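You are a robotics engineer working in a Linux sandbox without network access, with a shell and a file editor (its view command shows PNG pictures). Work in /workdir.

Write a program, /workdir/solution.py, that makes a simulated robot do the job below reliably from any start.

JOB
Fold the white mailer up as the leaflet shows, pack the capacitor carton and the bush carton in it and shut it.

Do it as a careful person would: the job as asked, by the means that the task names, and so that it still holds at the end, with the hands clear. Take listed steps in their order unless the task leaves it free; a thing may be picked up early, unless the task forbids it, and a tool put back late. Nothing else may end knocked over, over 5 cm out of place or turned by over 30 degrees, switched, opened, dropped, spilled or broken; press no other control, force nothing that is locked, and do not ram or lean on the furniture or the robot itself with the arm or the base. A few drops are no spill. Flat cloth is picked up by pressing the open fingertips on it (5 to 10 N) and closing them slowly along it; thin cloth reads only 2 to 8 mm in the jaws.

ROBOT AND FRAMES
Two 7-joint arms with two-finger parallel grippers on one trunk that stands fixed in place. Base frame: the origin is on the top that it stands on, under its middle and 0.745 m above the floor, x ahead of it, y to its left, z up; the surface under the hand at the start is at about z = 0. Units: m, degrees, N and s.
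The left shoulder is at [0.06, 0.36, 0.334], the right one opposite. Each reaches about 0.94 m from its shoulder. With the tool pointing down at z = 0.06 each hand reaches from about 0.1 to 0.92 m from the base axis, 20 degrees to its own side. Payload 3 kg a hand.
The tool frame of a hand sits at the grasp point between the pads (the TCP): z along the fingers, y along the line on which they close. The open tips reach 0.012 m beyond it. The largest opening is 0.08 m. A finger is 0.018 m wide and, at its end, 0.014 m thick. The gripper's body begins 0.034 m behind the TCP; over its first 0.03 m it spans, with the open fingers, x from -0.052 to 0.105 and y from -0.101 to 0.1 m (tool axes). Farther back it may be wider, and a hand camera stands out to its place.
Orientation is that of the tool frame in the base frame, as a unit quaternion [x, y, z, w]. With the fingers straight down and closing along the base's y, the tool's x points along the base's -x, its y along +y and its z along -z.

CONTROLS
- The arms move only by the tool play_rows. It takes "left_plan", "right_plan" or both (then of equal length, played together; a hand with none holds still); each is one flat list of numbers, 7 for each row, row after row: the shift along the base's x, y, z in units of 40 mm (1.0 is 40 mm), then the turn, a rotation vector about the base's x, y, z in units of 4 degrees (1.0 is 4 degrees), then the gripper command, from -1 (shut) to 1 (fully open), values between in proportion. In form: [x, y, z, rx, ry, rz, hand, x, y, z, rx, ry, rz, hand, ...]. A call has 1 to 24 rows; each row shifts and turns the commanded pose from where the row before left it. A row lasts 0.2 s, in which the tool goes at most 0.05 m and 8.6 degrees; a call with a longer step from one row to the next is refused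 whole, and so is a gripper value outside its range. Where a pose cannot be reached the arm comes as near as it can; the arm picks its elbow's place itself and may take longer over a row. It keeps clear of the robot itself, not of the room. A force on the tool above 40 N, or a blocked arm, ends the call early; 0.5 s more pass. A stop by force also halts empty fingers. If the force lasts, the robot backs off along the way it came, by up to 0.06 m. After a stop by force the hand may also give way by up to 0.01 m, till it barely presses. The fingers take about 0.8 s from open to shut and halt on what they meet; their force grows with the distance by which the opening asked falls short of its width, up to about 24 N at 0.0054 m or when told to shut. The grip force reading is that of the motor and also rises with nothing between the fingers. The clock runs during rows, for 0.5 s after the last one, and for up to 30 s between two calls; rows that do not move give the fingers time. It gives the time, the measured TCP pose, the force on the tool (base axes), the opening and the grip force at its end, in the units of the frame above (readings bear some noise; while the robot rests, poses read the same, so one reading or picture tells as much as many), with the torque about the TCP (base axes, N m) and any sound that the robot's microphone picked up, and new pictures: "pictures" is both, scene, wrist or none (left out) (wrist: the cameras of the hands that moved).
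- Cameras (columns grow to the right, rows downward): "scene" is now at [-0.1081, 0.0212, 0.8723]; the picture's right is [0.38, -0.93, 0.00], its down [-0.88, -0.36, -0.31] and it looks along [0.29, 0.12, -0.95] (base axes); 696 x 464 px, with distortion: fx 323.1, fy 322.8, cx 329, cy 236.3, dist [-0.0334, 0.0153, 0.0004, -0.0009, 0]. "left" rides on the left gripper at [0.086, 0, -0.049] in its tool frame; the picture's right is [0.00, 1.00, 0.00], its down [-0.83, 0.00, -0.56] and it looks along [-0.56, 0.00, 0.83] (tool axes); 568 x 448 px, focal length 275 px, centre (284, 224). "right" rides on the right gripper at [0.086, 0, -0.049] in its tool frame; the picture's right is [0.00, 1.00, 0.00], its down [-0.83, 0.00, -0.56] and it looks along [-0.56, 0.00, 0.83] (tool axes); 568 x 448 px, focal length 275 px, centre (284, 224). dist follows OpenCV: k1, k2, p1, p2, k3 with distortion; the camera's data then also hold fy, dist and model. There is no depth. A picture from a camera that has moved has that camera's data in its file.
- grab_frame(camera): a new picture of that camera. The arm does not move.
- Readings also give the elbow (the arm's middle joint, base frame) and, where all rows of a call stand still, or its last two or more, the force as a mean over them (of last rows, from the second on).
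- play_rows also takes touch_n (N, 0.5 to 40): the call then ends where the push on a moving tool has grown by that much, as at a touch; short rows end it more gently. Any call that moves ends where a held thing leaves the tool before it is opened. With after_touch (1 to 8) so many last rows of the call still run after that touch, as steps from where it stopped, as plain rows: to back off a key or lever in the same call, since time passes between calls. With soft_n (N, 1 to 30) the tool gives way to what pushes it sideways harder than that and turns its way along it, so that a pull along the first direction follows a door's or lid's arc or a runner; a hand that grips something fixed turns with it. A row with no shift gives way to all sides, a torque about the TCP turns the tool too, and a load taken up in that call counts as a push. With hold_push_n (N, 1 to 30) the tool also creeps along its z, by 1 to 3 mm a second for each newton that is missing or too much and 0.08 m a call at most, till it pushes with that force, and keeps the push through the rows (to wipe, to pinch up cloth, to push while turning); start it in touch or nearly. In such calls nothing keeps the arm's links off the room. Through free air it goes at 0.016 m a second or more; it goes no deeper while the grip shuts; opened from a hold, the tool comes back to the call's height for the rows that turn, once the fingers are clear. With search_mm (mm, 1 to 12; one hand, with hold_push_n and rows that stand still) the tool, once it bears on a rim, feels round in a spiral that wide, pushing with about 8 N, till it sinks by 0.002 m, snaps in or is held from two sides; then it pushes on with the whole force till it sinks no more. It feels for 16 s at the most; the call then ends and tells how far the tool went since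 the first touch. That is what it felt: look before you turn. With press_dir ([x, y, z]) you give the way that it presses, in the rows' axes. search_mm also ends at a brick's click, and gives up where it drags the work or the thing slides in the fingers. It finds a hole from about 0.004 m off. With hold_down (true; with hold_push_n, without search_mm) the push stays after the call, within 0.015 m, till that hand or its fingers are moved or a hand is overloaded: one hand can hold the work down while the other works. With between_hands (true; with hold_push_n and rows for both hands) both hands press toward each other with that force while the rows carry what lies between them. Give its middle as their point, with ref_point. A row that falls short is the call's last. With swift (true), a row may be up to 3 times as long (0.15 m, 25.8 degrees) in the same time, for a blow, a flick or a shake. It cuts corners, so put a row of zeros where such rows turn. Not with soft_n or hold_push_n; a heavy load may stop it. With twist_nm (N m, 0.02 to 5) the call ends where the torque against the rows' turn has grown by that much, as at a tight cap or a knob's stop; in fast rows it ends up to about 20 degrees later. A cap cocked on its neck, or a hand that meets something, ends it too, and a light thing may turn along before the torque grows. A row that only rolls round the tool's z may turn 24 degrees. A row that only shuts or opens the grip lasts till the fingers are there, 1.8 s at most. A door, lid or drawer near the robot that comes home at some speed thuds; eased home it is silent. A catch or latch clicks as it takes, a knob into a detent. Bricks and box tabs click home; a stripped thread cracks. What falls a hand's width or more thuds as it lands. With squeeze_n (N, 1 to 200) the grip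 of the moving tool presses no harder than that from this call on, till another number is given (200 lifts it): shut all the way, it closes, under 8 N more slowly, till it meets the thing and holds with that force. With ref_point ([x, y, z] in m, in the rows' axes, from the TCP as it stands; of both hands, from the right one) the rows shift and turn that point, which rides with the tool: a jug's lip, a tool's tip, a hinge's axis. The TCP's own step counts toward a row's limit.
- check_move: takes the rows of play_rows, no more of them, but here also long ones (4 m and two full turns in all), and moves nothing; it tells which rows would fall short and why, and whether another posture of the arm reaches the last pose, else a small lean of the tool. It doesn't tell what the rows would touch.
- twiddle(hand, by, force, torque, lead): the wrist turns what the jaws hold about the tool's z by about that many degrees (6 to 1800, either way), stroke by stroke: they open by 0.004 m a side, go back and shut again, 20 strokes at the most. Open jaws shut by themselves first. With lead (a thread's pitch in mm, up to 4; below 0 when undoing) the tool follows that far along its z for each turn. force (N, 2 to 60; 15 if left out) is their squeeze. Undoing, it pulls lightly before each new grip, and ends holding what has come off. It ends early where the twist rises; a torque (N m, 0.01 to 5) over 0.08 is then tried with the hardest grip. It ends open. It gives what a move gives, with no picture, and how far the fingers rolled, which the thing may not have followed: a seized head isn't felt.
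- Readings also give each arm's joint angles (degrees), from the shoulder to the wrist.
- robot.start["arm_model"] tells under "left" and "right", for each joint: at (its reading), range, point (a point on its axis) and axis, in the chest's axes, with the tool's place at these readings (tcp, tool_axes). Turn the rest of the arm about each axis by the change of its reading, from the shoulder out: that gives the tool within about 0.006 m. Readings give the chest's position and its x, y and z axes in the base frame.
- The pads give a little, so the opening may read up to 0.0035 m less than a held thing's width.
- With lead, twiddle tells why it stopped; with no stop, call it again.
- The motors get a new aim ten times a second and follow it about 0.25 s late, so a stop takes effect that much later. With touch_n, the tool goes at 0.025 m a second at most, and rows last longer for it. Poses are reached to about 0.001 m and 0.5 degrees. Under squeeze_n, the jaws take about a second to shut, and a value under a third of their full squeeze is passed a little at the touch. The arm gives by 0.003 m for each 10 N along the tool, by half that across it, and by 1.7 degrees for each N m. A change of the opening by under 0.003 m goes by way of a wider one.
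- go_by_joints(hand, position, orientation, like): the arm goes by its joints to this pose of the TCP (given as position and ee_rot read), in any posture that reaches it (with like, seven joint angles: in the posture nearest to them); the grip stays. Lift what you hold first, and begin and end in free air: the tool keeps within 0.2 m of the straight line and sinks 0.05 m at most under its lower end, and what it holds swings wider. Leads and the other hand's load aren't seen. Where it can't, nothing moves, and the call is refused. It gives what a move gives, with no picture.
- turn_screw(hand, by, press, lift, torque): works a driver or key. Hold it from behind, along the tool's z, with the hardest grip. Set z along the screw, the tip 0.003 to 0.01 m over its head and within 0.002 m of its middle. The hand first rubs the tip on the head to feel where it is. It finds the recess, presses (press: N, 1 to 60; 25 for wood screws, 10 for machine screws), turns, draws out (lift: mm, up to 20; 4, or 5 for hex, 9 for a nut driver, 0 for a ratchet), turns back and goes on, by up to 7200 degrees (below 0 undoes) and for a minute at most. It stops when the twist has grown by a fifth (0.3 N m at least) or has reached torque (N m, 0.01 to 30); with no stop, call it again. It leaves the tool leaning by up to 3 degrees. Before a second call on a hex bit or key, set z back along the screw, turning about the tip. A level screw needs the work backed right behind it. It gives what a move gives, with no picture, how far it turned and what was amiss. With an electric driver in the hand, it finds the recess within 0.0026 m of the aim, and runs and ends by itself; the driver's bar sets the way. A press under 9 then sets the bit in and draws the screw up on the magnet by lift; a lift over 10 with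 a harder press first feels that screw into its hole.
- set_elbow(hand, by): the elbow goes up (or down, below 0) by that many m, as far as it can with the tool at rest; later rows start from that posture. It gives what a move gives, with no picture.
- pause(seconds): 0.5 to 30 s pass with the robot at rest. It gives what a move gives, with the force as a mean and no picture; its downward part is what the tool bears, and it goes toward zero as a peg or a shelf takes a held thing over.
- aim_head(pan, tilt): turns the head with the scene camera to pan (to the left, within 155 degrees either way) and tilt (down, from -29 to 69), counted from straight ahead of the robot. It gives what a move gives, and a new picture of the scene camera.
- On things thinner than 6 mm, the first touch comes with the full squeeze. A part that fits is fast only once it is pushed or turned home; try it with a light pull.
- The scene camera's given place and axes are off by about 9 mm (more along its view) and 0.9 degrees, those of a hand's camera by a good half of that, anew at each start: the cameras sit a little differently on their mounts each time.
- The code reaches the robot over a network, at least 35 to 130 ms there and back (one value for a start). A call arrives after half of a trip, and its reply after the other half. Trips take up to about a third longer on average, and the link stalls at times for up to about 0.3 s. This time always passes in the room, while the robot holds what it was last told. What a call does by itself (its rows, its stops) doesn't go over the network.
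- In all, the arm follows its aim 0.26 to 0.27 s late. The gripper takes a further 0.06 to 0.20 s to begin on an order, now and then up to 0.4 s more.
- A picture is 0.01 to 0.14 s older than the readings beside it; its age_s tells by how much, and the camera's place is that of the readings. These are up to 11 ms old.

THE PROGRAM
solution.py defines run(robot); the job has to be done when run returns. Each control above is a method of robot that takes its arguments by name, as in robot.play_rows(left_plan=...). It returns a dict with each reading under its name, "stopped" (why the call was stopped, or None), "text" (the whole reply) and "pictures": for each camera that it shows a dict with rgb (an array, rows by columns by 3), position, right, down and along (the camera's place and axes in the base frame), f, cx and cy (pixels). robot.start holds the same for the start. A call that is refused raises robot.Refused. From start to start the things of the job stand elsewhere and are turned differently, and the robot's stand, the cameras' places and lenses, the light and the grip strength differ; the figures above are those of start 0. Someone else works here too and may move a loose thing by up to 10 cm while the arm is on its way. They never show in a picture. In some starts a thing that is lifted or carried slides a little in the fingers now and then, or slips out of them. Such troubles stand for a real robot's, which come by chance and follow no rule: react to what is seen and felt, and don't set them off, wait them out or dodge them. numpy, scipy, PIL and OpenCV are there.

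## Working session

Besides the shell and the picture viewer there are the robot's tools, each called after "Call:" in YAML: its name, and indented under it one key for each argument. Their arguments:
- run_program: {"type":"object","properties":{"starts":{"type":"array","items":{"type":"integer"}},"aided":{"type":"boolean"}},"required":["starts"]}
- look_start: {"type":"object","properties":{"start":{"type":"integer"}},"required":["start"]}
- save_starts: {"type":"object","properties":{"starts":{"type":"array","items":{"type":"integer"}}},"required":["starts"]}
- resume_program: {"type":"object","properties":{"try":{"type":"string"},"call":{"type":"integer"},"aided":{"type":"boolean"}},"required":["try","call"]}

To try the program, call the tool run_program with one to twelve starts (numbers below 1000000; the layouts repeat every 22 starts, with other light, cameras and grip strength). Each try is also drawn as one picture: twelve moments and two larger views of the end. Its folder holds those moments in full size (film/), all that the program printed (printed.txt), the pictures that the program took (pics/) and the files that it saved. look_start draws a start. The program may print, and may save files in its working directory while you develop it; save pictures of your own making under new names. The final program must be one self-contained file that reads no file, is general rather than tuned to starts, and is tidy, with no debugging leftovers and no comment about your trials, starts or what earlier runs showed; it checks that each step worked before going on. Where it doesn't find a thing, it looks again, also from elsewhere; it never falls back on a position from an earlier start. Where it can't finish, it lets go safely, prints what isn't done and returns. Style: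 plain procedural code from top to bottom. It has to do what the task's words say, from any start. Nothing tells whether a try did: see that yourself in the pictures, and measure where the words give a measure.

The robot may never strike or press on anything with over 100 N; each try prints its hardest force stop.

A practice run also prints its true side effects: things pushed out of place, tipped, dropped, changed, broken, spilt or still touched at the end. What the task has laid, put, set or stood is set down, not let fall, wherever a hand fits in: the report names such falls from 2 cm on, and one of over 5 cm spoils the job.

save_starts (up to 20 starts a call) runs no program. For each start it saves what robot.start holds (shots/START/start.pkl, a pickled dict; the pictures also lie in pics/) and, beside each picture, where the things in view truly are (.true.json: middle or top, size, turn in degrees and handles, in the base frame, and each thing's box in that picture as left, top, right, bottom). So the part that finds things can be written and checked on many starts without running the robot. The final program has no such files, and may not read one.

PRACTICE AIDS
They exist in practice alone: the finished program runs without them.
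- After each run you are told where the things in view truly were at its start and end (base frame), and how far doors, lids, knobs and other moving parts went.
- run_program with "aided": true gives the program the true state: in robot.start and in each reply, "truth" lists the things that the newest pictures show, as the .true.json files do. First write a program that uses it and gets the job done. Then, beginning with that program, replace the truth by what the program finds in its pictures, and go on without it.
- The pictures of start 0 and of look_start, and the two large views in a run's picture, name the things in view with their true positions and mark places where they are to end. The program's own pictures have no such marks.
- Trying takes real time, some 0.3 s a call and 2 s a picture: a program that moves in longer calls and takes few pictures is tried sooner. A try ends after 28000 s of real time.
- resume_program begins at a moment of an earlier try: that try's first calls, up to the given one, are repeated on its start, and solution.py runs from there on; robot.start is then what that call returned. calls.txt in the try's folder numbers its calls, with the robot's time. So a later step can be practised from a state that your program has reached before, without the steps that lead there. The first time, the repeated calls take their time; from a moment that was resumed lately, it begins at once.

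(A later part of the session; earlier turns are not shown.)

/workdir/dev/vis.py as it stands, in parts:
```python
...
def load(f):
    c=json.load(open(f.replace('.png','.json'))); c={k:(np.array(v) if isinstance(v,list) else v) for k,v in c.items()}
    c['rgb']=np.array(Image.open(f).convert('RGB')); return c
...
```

```bash
cd /workdir && cat dev/lib0.py && ls runs shots | head -60
```

```text
import numpy as np, json, pickle, time
from scipy.spatial.transform import Rotation as Rot
from PIL import Image
np.set_printoptions(precision=4, suppress=True, linewidth=200)
S = {}
HANDS = ('left', 'right')
def unit(v):
    v = np.asarray(v, float); return v/np.linalg.norm(v)
def frame(z, x):
    z = unit(z); x = np.asarray(x, float); x = unit(x - z*(x@z)); return np.column_stack([x, np.cross(z, x), z])
def rot(axis, deg):
    return Rot.from_rotvec(unit(axis)*np.radians(deg)).as_matrix()
def begin(robot):
    S['robot'] = robot; S['r'] = robot.start; S['T'] = {}
    if 'left_position' not in S['r']: S['r'] = robot.pause(seconds=0.5)
    note(S['r'])
    S['g'] = {h: (S['r'][h+'_width']/0.04-1 if S['r'][h+'_finger_force'] < 2 else -1) for h in HANDS}
    S['c'] = {h: pose(h) for h in HANDS}
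def note(r):
    for t in r.get('truth', []): S['T'][t['name'].replace('white mailer ', '')] = t
def angles(r=None):
    r = r or S['r']
    ab = lambda n: ''.join(w[0] for w in n.split()[2:]).upper()
    m = [t for t in r.get('truth', []) if t['name'] == 'white mailer']
    return ' '.join(sorted(f"{ab(t['name'])}={t['now']:.0f}" for t in r.get('truth', []) if 'moves' in t and abs(t['now']) > 0.5)) + (f" | {m[0]['centre']} yaw {m[0]['yaw']} tilt {m[0]['tilt']}" if m else '')
def pose(h):
    r = S['r']; return np.array(r[h+'_position']), Rot.from_quat(r[h+'_ee_rot']).as_matrix()
def play(paths, **kw):
    """paths: hand -> list of (p, R, g), one a row."""
    n = max(len(v) for v in paths.values())
    paths = {h: list(v)+[v[-1]]*(n-len(v)) for h, v in paths.items()}
    for i in range(0, n, 24):
        plans = {}
        for h, v in paths.items():
            rows = []
            for p, R, g in v[i:i+24]:
                p0, R0 = S['c'][h]
                rows += list((p-p0)/0.04)+list(Rot.from_matrix(R@R0.T).as_rotvec(degrees=True)/4)+[np.clip(g, -1, 1)]
                S['c'][h] = (np.array(p, float), R); S['g'][h] = g
            plans[h+'_plan'] = [float(x) for x in rows]
        S['r'] = S['robot'].play_rows(**plans, **kw); note(S['r'])
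        odd = [l for l in S['r']['text'].split('\n') if any(w in l for w in ('short', 'sound', 'leant', 'click', 'heard', 'stopped'))]
        odd = [l[:170] for l in odd if 'as much as was asked' not in l]
        if odd: print('   !!', odd)
        if S['r']['stopped'] or 'out of reach' in S['r']['text']:
            for h in paths: S['c'][h] = pose(h)
            break
    return S['r']
def line(h, p, R=None, g=None, step=0.04, turn=7, n=1):
    p0, R0 = S['c'][h]
    if R is None: R = R0
    if g is None: g = S['g'][h]
    d = np.asarray(p)-p0; rv = Rot.from_matrix(R@R0.T).as_rotvec()
    n = int(max(n, np.ceil(np.linalg.norm(d)/step), np.ceil(np.degrees(np.linalg.norm(rv))/turn)))
    return [(p0+d*k/n, Rot.from_rotvec(rv*k/n).as_matrix()@R0, g) for k in range(1, n+1)]
def goto(h, p, R=None, g=None, step=0.04, turn=7, n=1, rest=0, **kw):
    L = line(h, p, R, g, step, turn, n)
    return play({h: L+[L[-1]]*rest}, **kw)
def joints(h, p, R, like=None):
    kw = {} if like is None else {'like': [float(v) for v in like]}
    S['r'] = S['robot'].go_by_joints(hand=h, position=[float(v) for v in p], orientation=[float(v) for v in Rot.from_matrix(R).as_quat()], **kw)
    S['c'][h] = (np.array(p, float), R)
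    if S['r']['stopped']: print('   !!', S['r']['stopped']); S['c'][h] = pose(h)
    return S['r']
def cam_pose(h, eye, along, down):
    along = unit(along); down = np.asarray(down, float); down = unit(down-along*(down@along))
    C = np.column_stack([np.cross(down, along), down, along])
    T = np.column_stack([[0,1,0], unit([-0.827,0,-0.5625]), unit([-0.5625,0,0.827])])
    R = C@T.T
    return np.asarray(eye)-R@np.array([0.086,0,-0.049]), R
def grab(h):
    r = S['robot'].grab_frame(camera=h); note(r); return r
def show(h, tag=''):
    r = S['r']
    print(tag, h[0], np.array(r[h+'_position']), 'err', np.round((pose(h)[0]-S['c'][h][0])*1000, 1), 'F', r[h+'_ft_force'], 'M', r[h+'_wrist_torque'], 'w', r[h+'_width'], angles())

def mailer():
    t = S['T']['white mailer']; S['M'] = rot([0,0,1], t['yaw']); S['O'] = np.array([t['centre'][0], t['centre'][1], 0])
def W(u, v, z): return S['O']+S['M']@np.array([u, v, z])/1000
def Wd(*d): return S['M']@np.array(d, float)
def showm(h, tag=''):
    r = S['r']; F = r.get(h+'_mean force', r[h+'_ft_force'])
    print(tag, h[0], np.round(S['M'].T@(pose(h)[0]-S['O'])*1000, 1), 'err', np.round(S['M'].T@(pose(h)[0]-S['c'][h][0])*1000, 1), 'F', np.round(S['M'].T@F, 2), angles())
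def here(h): return S['M'].T@(pose(h)[0]-S['O'])*1000
def fl(v): return [float(x) for x in v]
def sind(a): return np.sin(np.radians(a))
def cosd(a): return np.cos(np.radians(a))
runs:
003_start0
004_start0
005_start0
006_start0
007_start0
008_start0
009_start0
010_start0
011_start0
012_start0
013_start0
014_start0

shots:
0
1
10
11
12
13
14
15
16
17
18
19
2
20
21
3
4
5
6
7
8
9
```

```bash
cd /workdir && cat dev/kin.py dev/vis.py dev/mont.py; tail -80 solution.py
```

```text
import numpy as np, pickle
from scipy.spatial.transform import Rotation as Rot
AM = pickle.load(open('/workdir/shots/0/start.pkl','rb'))['arm_model']
CH = np.array([0,0,0.334])
def rodr(a,t):
    K=np.array([[0,-a[2],a[1]],[a[2],0,-a[0]],[-a[1],a[0],0]]); return np.eye(3)+np.sin(t)*K+(1-np.cos(t))*K@K
MOD={h:dict(at=np.radians(m['at']),rng=np.radians(m['range']),pt=np.array(m['point'])+CH,ax=np.array(m['axis'])/np.linalg.norm(m['axis'],axis=1)[:,None],tcp=np.array(m['tcp'])+CH,R=np.array(m['tool_axes']).T) for h,m in AM.items()}
def fk(h,q):
    m=MOD[h]; R=np.eye(3); t=np.zeros(3); P=[];A=[]
    for i in range(7):
        p=R@m['pt'][i]+t; a=R@m['ax'][i]; P.append(p); A.append(a)
        Q=rodr(a,q[i]-m['at'][i]); R=Q@R; t=Q@(t-p)+p
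    return R@m['tcp']+t,R@m['R'],np.array(P),np.array(A)
def ik(h,p,R,q0,w=None,it=60,pull=0.0,pref=None):
    m=MOD[h]; q=np.radians(np.array(q0,float)); w=np.ones(7) if w is None else np.array(w,float)
    for k in range(it):
        p1,R1,P,A=fk(h,q); e=np.r_[p-p1,0.3*Rot.from_matrix(R@R1.T).as_rotvec()]
        if np.linalg.norm(e)<2e-5 and (pull==0 or k>it*0.6): break
        J=np.vstack([np.cross(A,p1-P).T,0.3*A.T])*w
        Ji=J.T@np.linalg.inv(J@J.T+1e-5*np.eye(6)); d=Ji@e
        if pull and k<it*0.6: d+=(np.eye(7)-Ji@J)@(pull*(np.radians(pref)-q))
        d*=w; d*=min(1,0.3/np.abs(d).max())
        q=np.clip(q+d,m['rng'][:,0],m['rng'][:,1])
    return np.degrees(q),np.linalg.norm(e),P
def unit(v):
    v = np.asarray(v, float); return v/np.linalg.norm(v)
def frame(z, x):
    z = unit(z); x = np.asarray(x, float); x = unit(x - z*(x@z)); return np.column_stack([x, np.cross(z, x), z])
def rot(axis, deg): return rodr(unit(axis),np.radians(deg))
import numpy as np, json, cv2
from PIL import Image
from scipy.spatial.transform import Rotation as Rot
def load(f):
    c=json.load(open(f.replace('.png','.json'))); c={k:(np.array(v) if isinstance(v,list) else v) for k,v in c.items()}
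    c['rgb']=np.array(Image.open(f).convert('RGB')); return c
def project(c,P):
    d=P-c['position']; z=d@c['along']; x=d@c['right']/z; y=d@c['down']/z
    if 'dist' in c:
        k1,k2,p1,p2,k3=c['dist']; r=x*x+y*y; s=1+k1*r+k2*r*r+k3*r**3
        x,y=x*s+2*p1*x*y+p2*(r+2*x*x), y*s+p1*(r+2*y*y)+2*p2*x*y
    return np.stack([np.where(z>0,c['cx']+c['f']*x,-99), c['cy']+c.get('fy',c['f'])*y],-1)
def rect(c,o,ex,ey,xr,yr,res,grid=0.01,off=0.5):
    xs=np.arange(xr[0],xr[1],res); ys=np.arange(yr[1],yr[0],-res)
    P=np.asarray(o)+xs[None,:,None]*np.asarray(ex)+ys[:,None,None]*np.asarray(ey)
    uv=(project(c,P)-off).astype(np.float32)
    im=cv2.remap(c['rgb'],uv[...,0],uv[...,1],cv2.INTER_CUBIC)
    if grid:
        ov=im.copy()
        for k in range(int(np.ceil(xr[0]/grid)),int(xr[1]/grid)+1):
            X=int(round((k*grid-xr[0])/res)); cv2.line(ov,(X,0),(X,len(ys)),(0,90,255),1)
            if k%2==0: cv2.putText(im,f'{k*grid*1000:.0f}',(X+1,12),0,0.4,(255,0,0)); cv2.putText(ov,f'{k*grid*1000:.0f}',(X+1,12),0,0.4,(255,0,0))
        for k in range(int(np.ceil(yr[0]/grid)),int(yr[1]/grid)+1):
            Y=int(round((yr[1]-k*grid)/res)); cv2.line(ov,(0,Y),(len(xs),Y),(0,90,255),1)
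            if k%2==0: cv2.putText(im,f'{k*grid*1000:.0f}',(1,Y-1),0,0.4,(255,0,0)); cv2.putText(ov,f'{k*grid*1000:.0f}',(1,Y-1),0,0.4,(255,0,0))
        im=cv2.addWeighted(im,0.72,ov,0.28,0)
    return im
import sys, glob
from PIL import Image, ImageDraw
out=sys.argv[1]; cols=int(sys.argv[2]); sc=float(sys.argv[3]); fs=sys.argv[4:]
ims=[Image.open(f).convert('RGB') for f in fs]
ims=[im.resize((int(im.width*sc),int(im.height*sc)),Image.LANCZOS) for im in ims]
w=max(i.width for i in ims); h=max(i.height for i in ims)
W=Image.new('RGB',(w*cols,h*((len(ims)+cols-1)//cols)))
for j,(im,f) in enumerate(zip(ims,fs)):
    ImageDraw.Draw(im).text((3,3),f.split('/')[-1],fill=(255,0,0))
    W.paste(im,((j%cols)*w,(j//cols)*h))
W.save(out)
                S['c'][h] = (np.array(p, float), R); S['g'][h] = g
            plans[h+'_plan'] = [float(x) for x in rows]
        S['r'] = S['robot'].play_rows(**plans, **kw); note(S['r'])
        odd = [l for l in S['r']['text'].split('\n') if any(w in l for w in ('short', 'sound', 'leant', 'click', 'heard', 'stopped'))]
        odd = [l[:170] for l in odd if 'as much as was asked' not in l]
        if odd: print('   !!', odd)
        if S['r']['stopped'] or 'out of reach' in S['r']['text']:
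            for h in paths: S['c'][h] = pose(h)
            break
    return S['r']
def line(h, p, R=None, g=None, step=0.04, turn=7, n=1):
    p0, R0 = S['c'][h]
    if R is None: R = R0
    if g is None: g = S['g'][h]
    d = np.asarray(p)-p0; rv = Rot.from_matrix(R@R0.T).as_rotvec()
    n = int(max(n, np.ceil(np.linalg.norm(d)/step), np.ceil(np.degrees(np.linalg.norm(rv))/turn)))
    return [(p0+d*k/n, Rot.from_rotvec(rv*k/n).as_matrix()@R0, g) for k in range(1, n+1)]
def goto(h, p, R=None, g=None, step=0.04, turn=7, n=1, rest=0, **kw):
    L = line(h, p, R, g, step, turn, n)
    return play({h: L+[L[-1]]*rest}, **kw)
def joints(h, p, R, like=None):
    kw = {} if like is None else {'like': [float(v) for v in like]}
    S['r'] = S['robot'].go_by_joints(hand=h, position=[float(v) for v in p], orientation=[float(v) for v in Rot.from_matrix(R).as_quat()], **kw)
    S['c'][h] = (np.array(p, float), R)
    if S['r']['stopped']: print('   !!', S['r']['stopped']); S['c'][h] = pose(h)
    return S['r']
def cam_pose(h, eye, along, down):
    along = unit(along); down = np.asarray(down, float); down = unit(down-along*(down@along))
    C = np.column_stack([np.cross(down, along), down, along])
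    T = np.column_stack([[0,1,0], unit([-0.827,0,-0.5625]), unit([-0.5625,0,0.827])])
    R = C@T.T
    return np.asarray(eye)-R@np.array([0.086,0,-0.049]), R
def grab(h):
    r = S['robot'].grab_frame(camera=h); note(r); return r
def show(h, tag=''):
    r = S['r']
    print(tag, h[0], np.array(r[h+'_position']), 'err', np.round((pose(h)[0]-S['c'][h][0])*1000, 1), 'F', r[h+'_ft_force'], 'M', r[h+'_wrist_torque'], 'w', r[h+'_width'], angles())

def mailer():
    t = S['T']['white mailer']; S['M'] = rot([0,0,1], t['yaw']); S['O'] = np.array([t['centre'][0], t['centre'][1], 0])
def W(u, v, z): return S['O']+S['M']@np.array([u, v, z])/1000
def Wd(*d): return S['M']@np.array(d, float)
def showm(h, tag=''):
    r = S['r']; F = r.get(h+'_mean force', r[h+'_ft_force'])
    print(tag, h[0], np.round(S['M'].T@(pose(h)[0]-S['O'])*1000, 1), 'err', np.round(S['M'].T@(pose(h)[0]-S['c'][h][0])*1000, 1), 'F', np.round(S['M'].T@F, 2), angles())
def here(h): return S['M'].T@(pose(h)[0]-S['O'])*1000
def fl(v): return [float(x) for x in v]
def sind(a): return np.sin(np.radians(a))
def cosd(a): return np.cos(np.radians(a))
def run(robot):
    begin(robot); mailer()
    def J(h): print('   J', h, S['r'][h+'_joint angles'])
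    goto('right', pose('right')[0]+[0,0,0.12])
    joints('right', W(-180,0,120), S['M']@frame([0,0,-1],[-1,0,0]), like=[30,0,0,160,0,10,-30]); J('right')
    goto('right', W(-180,0,20), g=0.3, step=0.01, rest=2); J('right')
    goto('right', W(-180,0,7), step=0.001, rest=2); showm('right')
    R = S['M']@frame([0,0,-1],[0,-1,0])
    def at(a, r=35):
        c = np.array([10, -52.5-r*cosd(a)-1.5*sind(a), 1.5+r*sind(a)-1.5*cosd(a)])
        return W(*c)-R@np.array([-0.009,0,0.0123])
    goto('left', W(10,-100,50), R)
    for top in (160, 172, 184):
        goto('left', at(80), step=0.005)
        path = [(at(b), R, -1) for b in np.linspace(80, top, 14)]
        play({'left': path+[path[-1]]*4}); showm('left', top)
        goto('left', W(10,-40,90), step=0.01, rest=3); showm('left', 'rest')
        goto('left', W(10,-100,90)); goto('left', W(10,-100,50))
    goto('left', W(10,-100,100))
    R = S['M']@frame([0,0,-1],[1,0,0])
    goto('left', W(35,-52.5,100), R, g=0); J('left')
    goto('left', W(35,-52.5,45), R, step=0.01)
    goto('left', W(35,-52.5,45), R, g=-1, squeeze_n=8, rest=6); showm('left'); print(S['r']['left_finger_force'], S['r']['left_width'])
    for du in (3,6,9,14,20):
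        goto('left', W(35+du,-52.5,45), step=0.001, rest=3); showm('left')
    goto('right', W(-180,0,100))
    goto('left', W(55,-52.5,45), squeeze_n=200, g=-1, rest=4)
    p = S['c']['left'][0]
    for d in ([0.0,-0.05,0],[0.03,-0.05,0],[0.05,0.05,0],[0.03,0.1,0],[0.0,0.1,0]):
        goto('left', p+d, step=0.005, rest=3); showm('left')
    grab('scene')
```

View /workdir/start0/pics/000_scene.png

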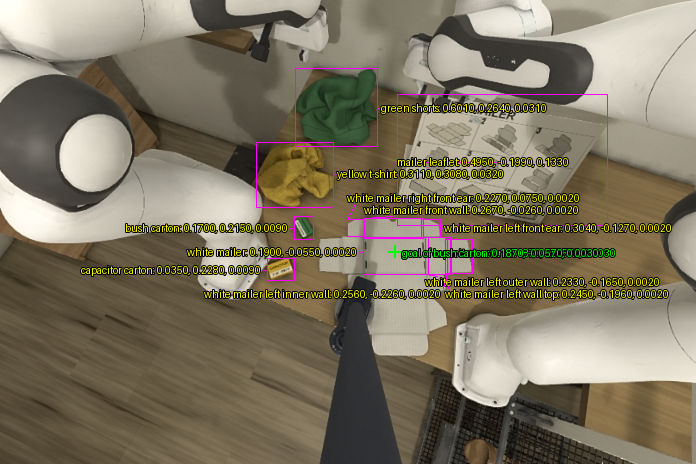

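```bash
cd /workdir && ls dev shots/0 shots/0/pics && python3 -c "
import json,glob
for f in sorted(glob.glob('shots/1/pics/*.true.json')):
    d=json.load(open(f))
    print(f, [ (t['name'],t.get('centre'),t.get('size'),t.get('yaw')) for t in (d if isinstance(d,list) else d['things']) if 'moves' not in t])
import pickle
am=pickle.load(open('shots/0/start.pkl','rb'))['arm_model']
print(am['left'])
"
```

```text
dev:
kin.py
lib0.py
mont.py
vis.py

shots/0:
pics
start.pkl

shots/0/pics:
000_left.json
000_left.png
000_left.true.json
000_right.json
000_right.png
000_right.true.json
000_scene.json
000_scene.png
000_scene.true.json
shots/1/pics/000_left.true.json [('white mailer', [0.283, -0.33, 0.002], [0.176, 0.105, 0.003], 123.0), ('capacitor carton', [0.134, -0.583, 0.009], [0.062, 0.04, 0.018], -54.0), ('white mailer inside', None, [0.132, 0.078], 123.0), ('bush carton', [0.171, -0.707, 0.009], [0.055, 0.036, 0.017], 13.0), ('yellow t-shirt', [0.039, -0.758, 0.032], None, None), ('green shorts', [-0.251, -0.714, 0.031], None, None)]
shots/1/pics/000_right.true.json [('white mailer', [0.283, -0.33, 0.002], [0.176, 0.105, 0.003], 123.0), ('capacitor carton', [0.134, -0.583, 0.009], [0.062, 0.04, 0.018], -54.0), ('white mailer inside', None, [0.132, 0.078], 123.0), ('bush carton', [0.171, -0.707, 0.009], [0.055, 0.036, 0.017], 13.0), ('yellow t-shirt', [0.039, -0.758, 0.032], None, None), ('green shorts', [-0.251, -0.714, 0.031], None, None)]
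shots/1/pics/000_scene.true.json [('white mailer', [0.283, -0.33, 0.002], [0.176, 0.105, 0.003], 123.0), ('capacitor carton', [0.134, -0.583, 0.009], [0.062, 0.04, 0.018], -54.0), ('white mailer inside', None, [0.132, 0.078], 123.0), ('bush carton', [0.171, -0.707, 0.009], [0.055, 0.036, 0.017], 13.0), ('yellow t-shirt', [0.039, -0.758, 0.032], None, None), ('green shorts', [-0.251, -0.714, 0.031], None, None)]
{'at': [2.14, -30.61, -0.38, 147.1, -0.21, 63.51, 1.91], 'range': [[-164.0, 164.0], [-99.0, 99.0], [-164.0, 164.0], [6.0, 174.0], [-164.0, 164.0], [-33.0, 179.0], [-209.0, 119.0]], 'point': [[0.06, 0.36, 0.0], [0.06, 0.36, 0.0], [-0.1008, 0.366, 0.272], [-0.0298, 0.3639, 0.314], [0.3505, 0.3515, 0.2165], [0.3505, 0.3515, 0.2165], [0.4384, 0.3486, 0.1095]], 'axis': [[0.0, 0.0, -1.0], [0.0373, 0.9993, 0.0], [0.5088, -0.019, -0.8607], [0.0316, 0.9995, -0.0033], [-0.8945, 0.0298, 0.4462], [0.0333, 0.9994, 0.0], [0.0001, 0.0, 1.0]], 'slides': [False, False, False, False, False, False, False], 'tcp': [0.4384, 0.3486, 0.0095], 'tool_axes': [[-1.0, 0.0001, 0.0001], [0.0001, 1.0, 0.0], [-0.0001, 0.0, -1.0]]}
```

```bash
cd /workdir && cat > dev/layouts.py <<'EOF'
import json,glob,numpy as np,cv2
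def things(s):
    T={}
    for f in sorted(glob.glob(f'/workdir/shots/{s}/pics/*.true.json')):
        d=json.load(open(f))
        for t in (d if isinstance(d,list) else d['things']): T[t['name']]=t
    return T
half=[(0,-111),(85,-111),(85,-109),(108,-107.5),(132.5,-93),(132.5,-55.5),(88,-55),(147.5,-53.6),(154,-49.5),(209.5,-47),(209.5,47),(154,49.5),(147.5,53.6),(88,55),(132.5,55.5),(132.5,93),(108,107.5),(85,109),(77,113.5),(90,117.5),(105,129),(125.5,156),(125.5,187),(77,204),(72,212),(72,248),(57,263),(0,263)]
OUT=np.array(half+[(-a,b) for a,b in half[::-1]])/1000
def R2(a): a=np.radians(a); return np.array([[np.cos(a),-np.sin(a)],[np.sin(a),np.cos(a)]])
if __name__=='__main__':
    tiles=[]
    for s in range(22):
        T=things(s); im=np.full((250,330,3),255,np.uint8); k=220
        px=lambda P:np.round(np.stack([130-np.array(P)[...,1]*k,170-np.array(P)[...,0]*k],-1)).astype(np.int32)
        for n,t in T.items():
            if 'moves' in t or t.get('centre') is None: continue
            c=np.array(t['centre'][:2])
            if n=='white mailer': cv2.polylines(im,[px(c+OUT@R2(t['yaw']).T)],True,(0,0,0))
            elif t.get('size') and t.get('yaw') is not None:
                a,b=np.array(t['size'][:2])/2; cv2.polylines(im,[px(c+np.array([[a,b],[a,-b],[-a,-b],[-a,b]])@R2(t['yaw']).T)],True,(255,0,0) if 'leaf' in n else (0,0,255))
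            else: cv2.circle(im,tuple(px(c).tolist()),int(0.11*k),(0,160,0))
        for c,r in (((0,0),.055),((.06,.36),.085),((.06,-.36),.085)): cv2.circle(im,tuple(px(c).tolist()),int(r*k),(120,120,120),2)
        cv2.putText(im,str(s),(3,15),0,0.5,(0,0,0)); cv2.rectangle(im,(0,0),(329,249),(0,0,0)); tiles.append(im)
        L=T.get('mailer leaflet')
        print(s,T['white mailer']['centre'][:2],T['white mailer']['yaw'],L and (L['centre'],L.get('size'),L.get('yaw')))
    tiles+= [tiles[0]*0]*2
    cv2.imwrite('/tmp/lay.png',np.vstack([np.hstack(tiles[i:i+6]) for i in range(0,24,6)]))
EOF
python3 dev/layouts.py
```

```text
0 [0.19, -0.055] 111.0 ([0.495, -0.199, 0.133], [0.42, 0.193, 0.265], -80.0)
1 [0.283, -0.33] 123.0 None
2 [0.25, -0.258] 125.0 None
3 [0.186, -0.077] 162.0 ([0.519, -0.118, 0.133], [0.42, 0.193, 0.265], -93.0)
4 [0.132, -0.086] -89.0 ([0.519, -0.132, 0.133], [0.42, 0.193, 0.265], -108.0)
5 [0.169, -0.024] 159.0 ([0.483, -0.14, 0.133], [0.42, 0.193, 0.265], -103.0)
6 [0.195, -0.129] 145.0 ([0.501, -0.177, 0.133], [0.42, 0.193, 0.265], -89.0)
7 [0.199, -0.273] 80.0 None
8 [0.209, -0.199] 100.0 None
9 [0.198, -0.287] 93.0 None
10 [0.234, -0.22] 116.0 None
11 [0.244, -0.288] 32.0 None
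12 [0.208, -0.271] 65.0 None
13 [0.221, -0.276] 61.0 None
14 [0.283, -0.33] 83.0 None
15 [0.279, -0.248] 66.0 None
16 [0.184, -0.014] -166.0 ([0.496, -0.129, 0.133], [0.42, 0.193, 0.265], -96.0)
17 [0.231, -0.269] 119.0 None
18 [0.211, -0.292] 78.0 None
19 [0.183, -0.098] 132.0 ([0.501, -0.194, 0.133], [0.42, 0.193, 0.265], -78.0)
20 [0.292, -0.315] 105.0 None
21 [0.212, -0.083] 146.0 ([0.537, -0.131, 0.133], [0.42, 0.193, 0.265], -100.0)
```

View /tmp/lay.png

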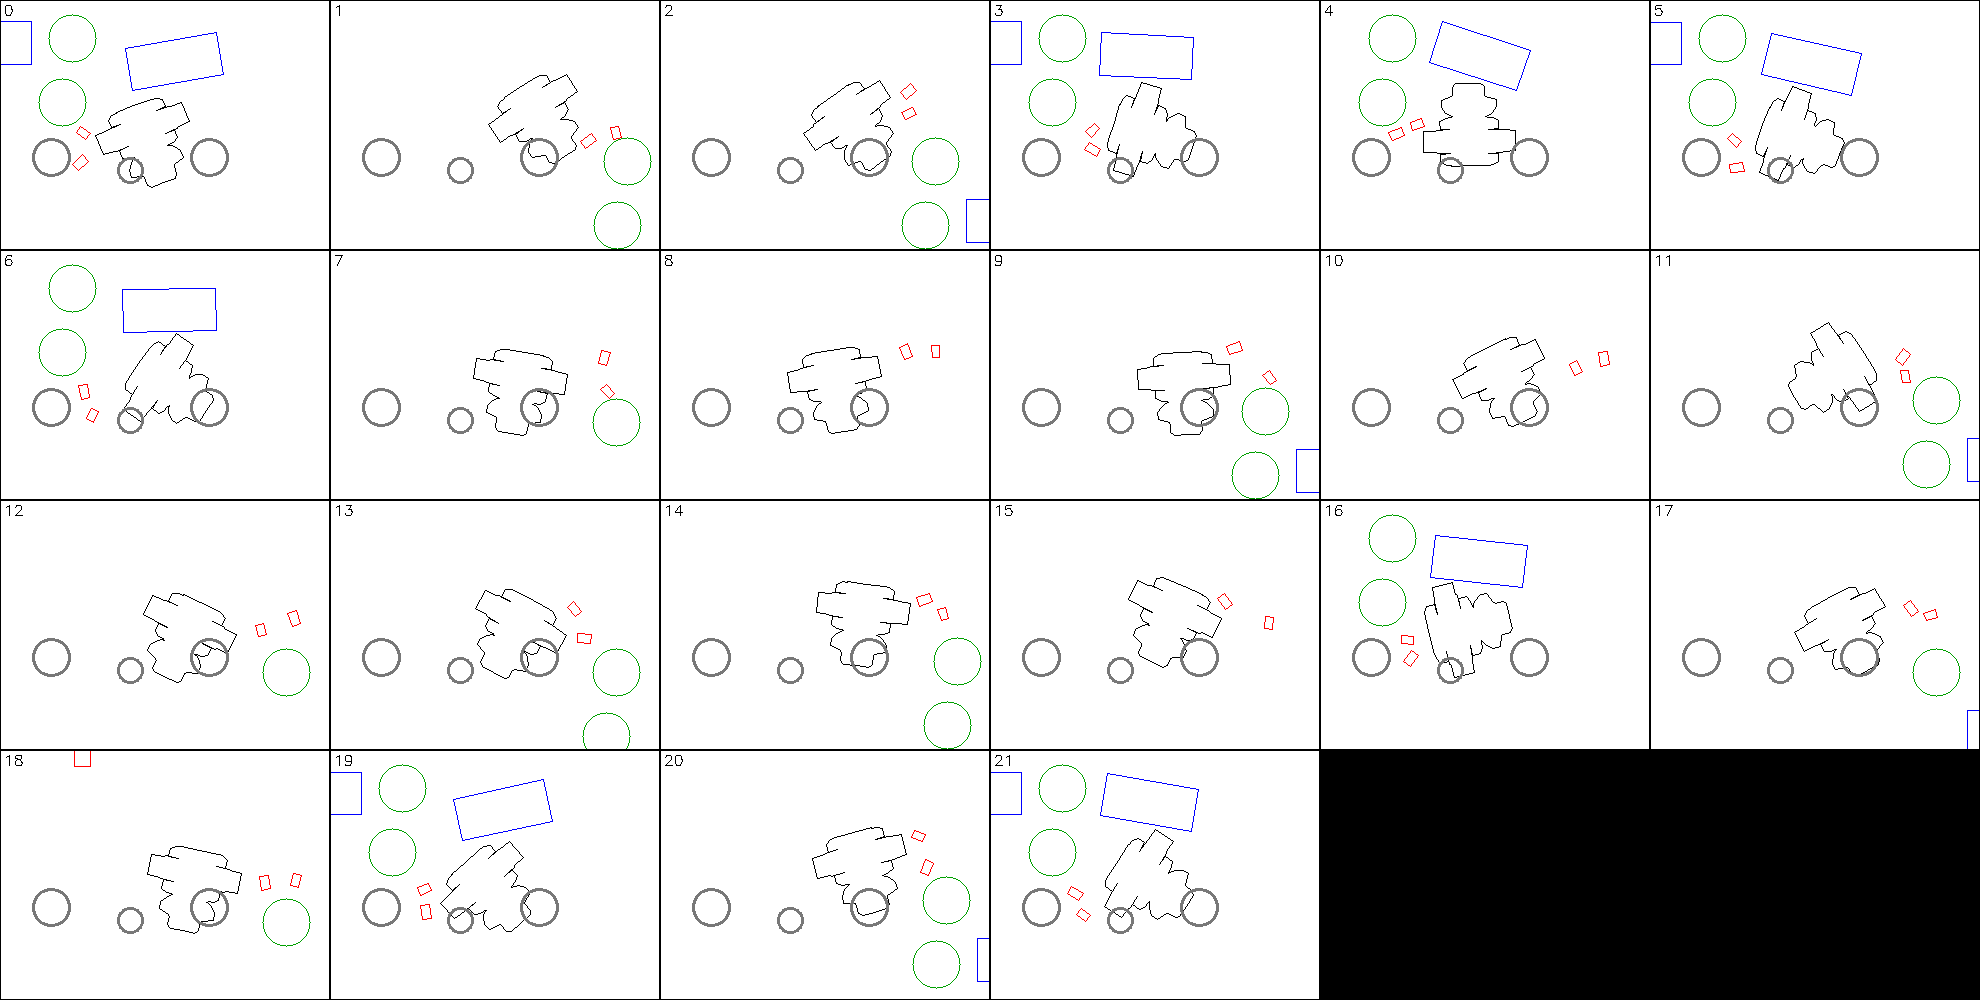

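```bash
cd /workdir && ls runs/014_start0 runs/014_start0/film runs/00[3-6]_start0/pics | head -80; python3 -c "
import pickle
am=pickle.load(open('shots/0/start.pkl','rb'))['arm_model']
print(am['right']['range'],am['right']['axis'])"
```

```text
runs/003_start0/pics:
000_left.json
000_left.png
000_right.json
000_right.png
000_scene.json
000_scene.png
003_right.json
003_right.png
005_right.json
005_right.png
008_right.json
008_right.png
010_right.json
010_right.png
012_right.json
012_right.png
015_right.json
015_right.png
018_right.json
018_right.png

runs/004_start0/pics:
000_left.json
000_left.png
000_right.json
000_right.png
000_scene.json
000_scene.png
005_left.json
005_left.png
008_left.json
008_left.png
011_left.json
011_left.png
014_left.json
014_left.png
018_left.json
018_left.png
019_right.json
019_right.png

runs/005_start0/pics:
000_left.json
000_left.png
000_right.json
000_right.png
000_scene.json
000_scene.png
008_left.json
008_left.png
012_left.json
012_left.png
017_left.json
017_left.png
020_left.json
020_left.png

runs/006_start0/pics:
000_left.json
000_left.png
000_right.json
000_right.png
000_scene.json
000_scene.png
007_left.json
007_left.png
010_left.json
010_left.png

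runs/014_start0:
calls.txt
film
film.png
pics
printed.txt
solution.py

runs/014_start0/film:
00_63s.png
[[-164.0, 164.0], [-99.0, 99.0], [-164.0, 164.0], [6.0, 174.0], [-164.0, 164.0], [-33.0, 179.0], [-209.0, 119.0]] [[0.0, 0.0, 1.0], [-0.5618, 0.8273, 0.0], [0.0243, 0.0165, 0.9996], [-0.6314, 0.7755, 0.0025], [0.6525, 0.533, -0.5386], [-0.6326, 0.7745, 0.0], [0.0001, 0.0, -1.0]]
```

```bash
cd /workdir && python3 dev/mont.py /tmp/m.png 3 0.8 runs/003_start0/pics/0{03,05,08,10,12,15}_right.png
```

```text
(no output)
```

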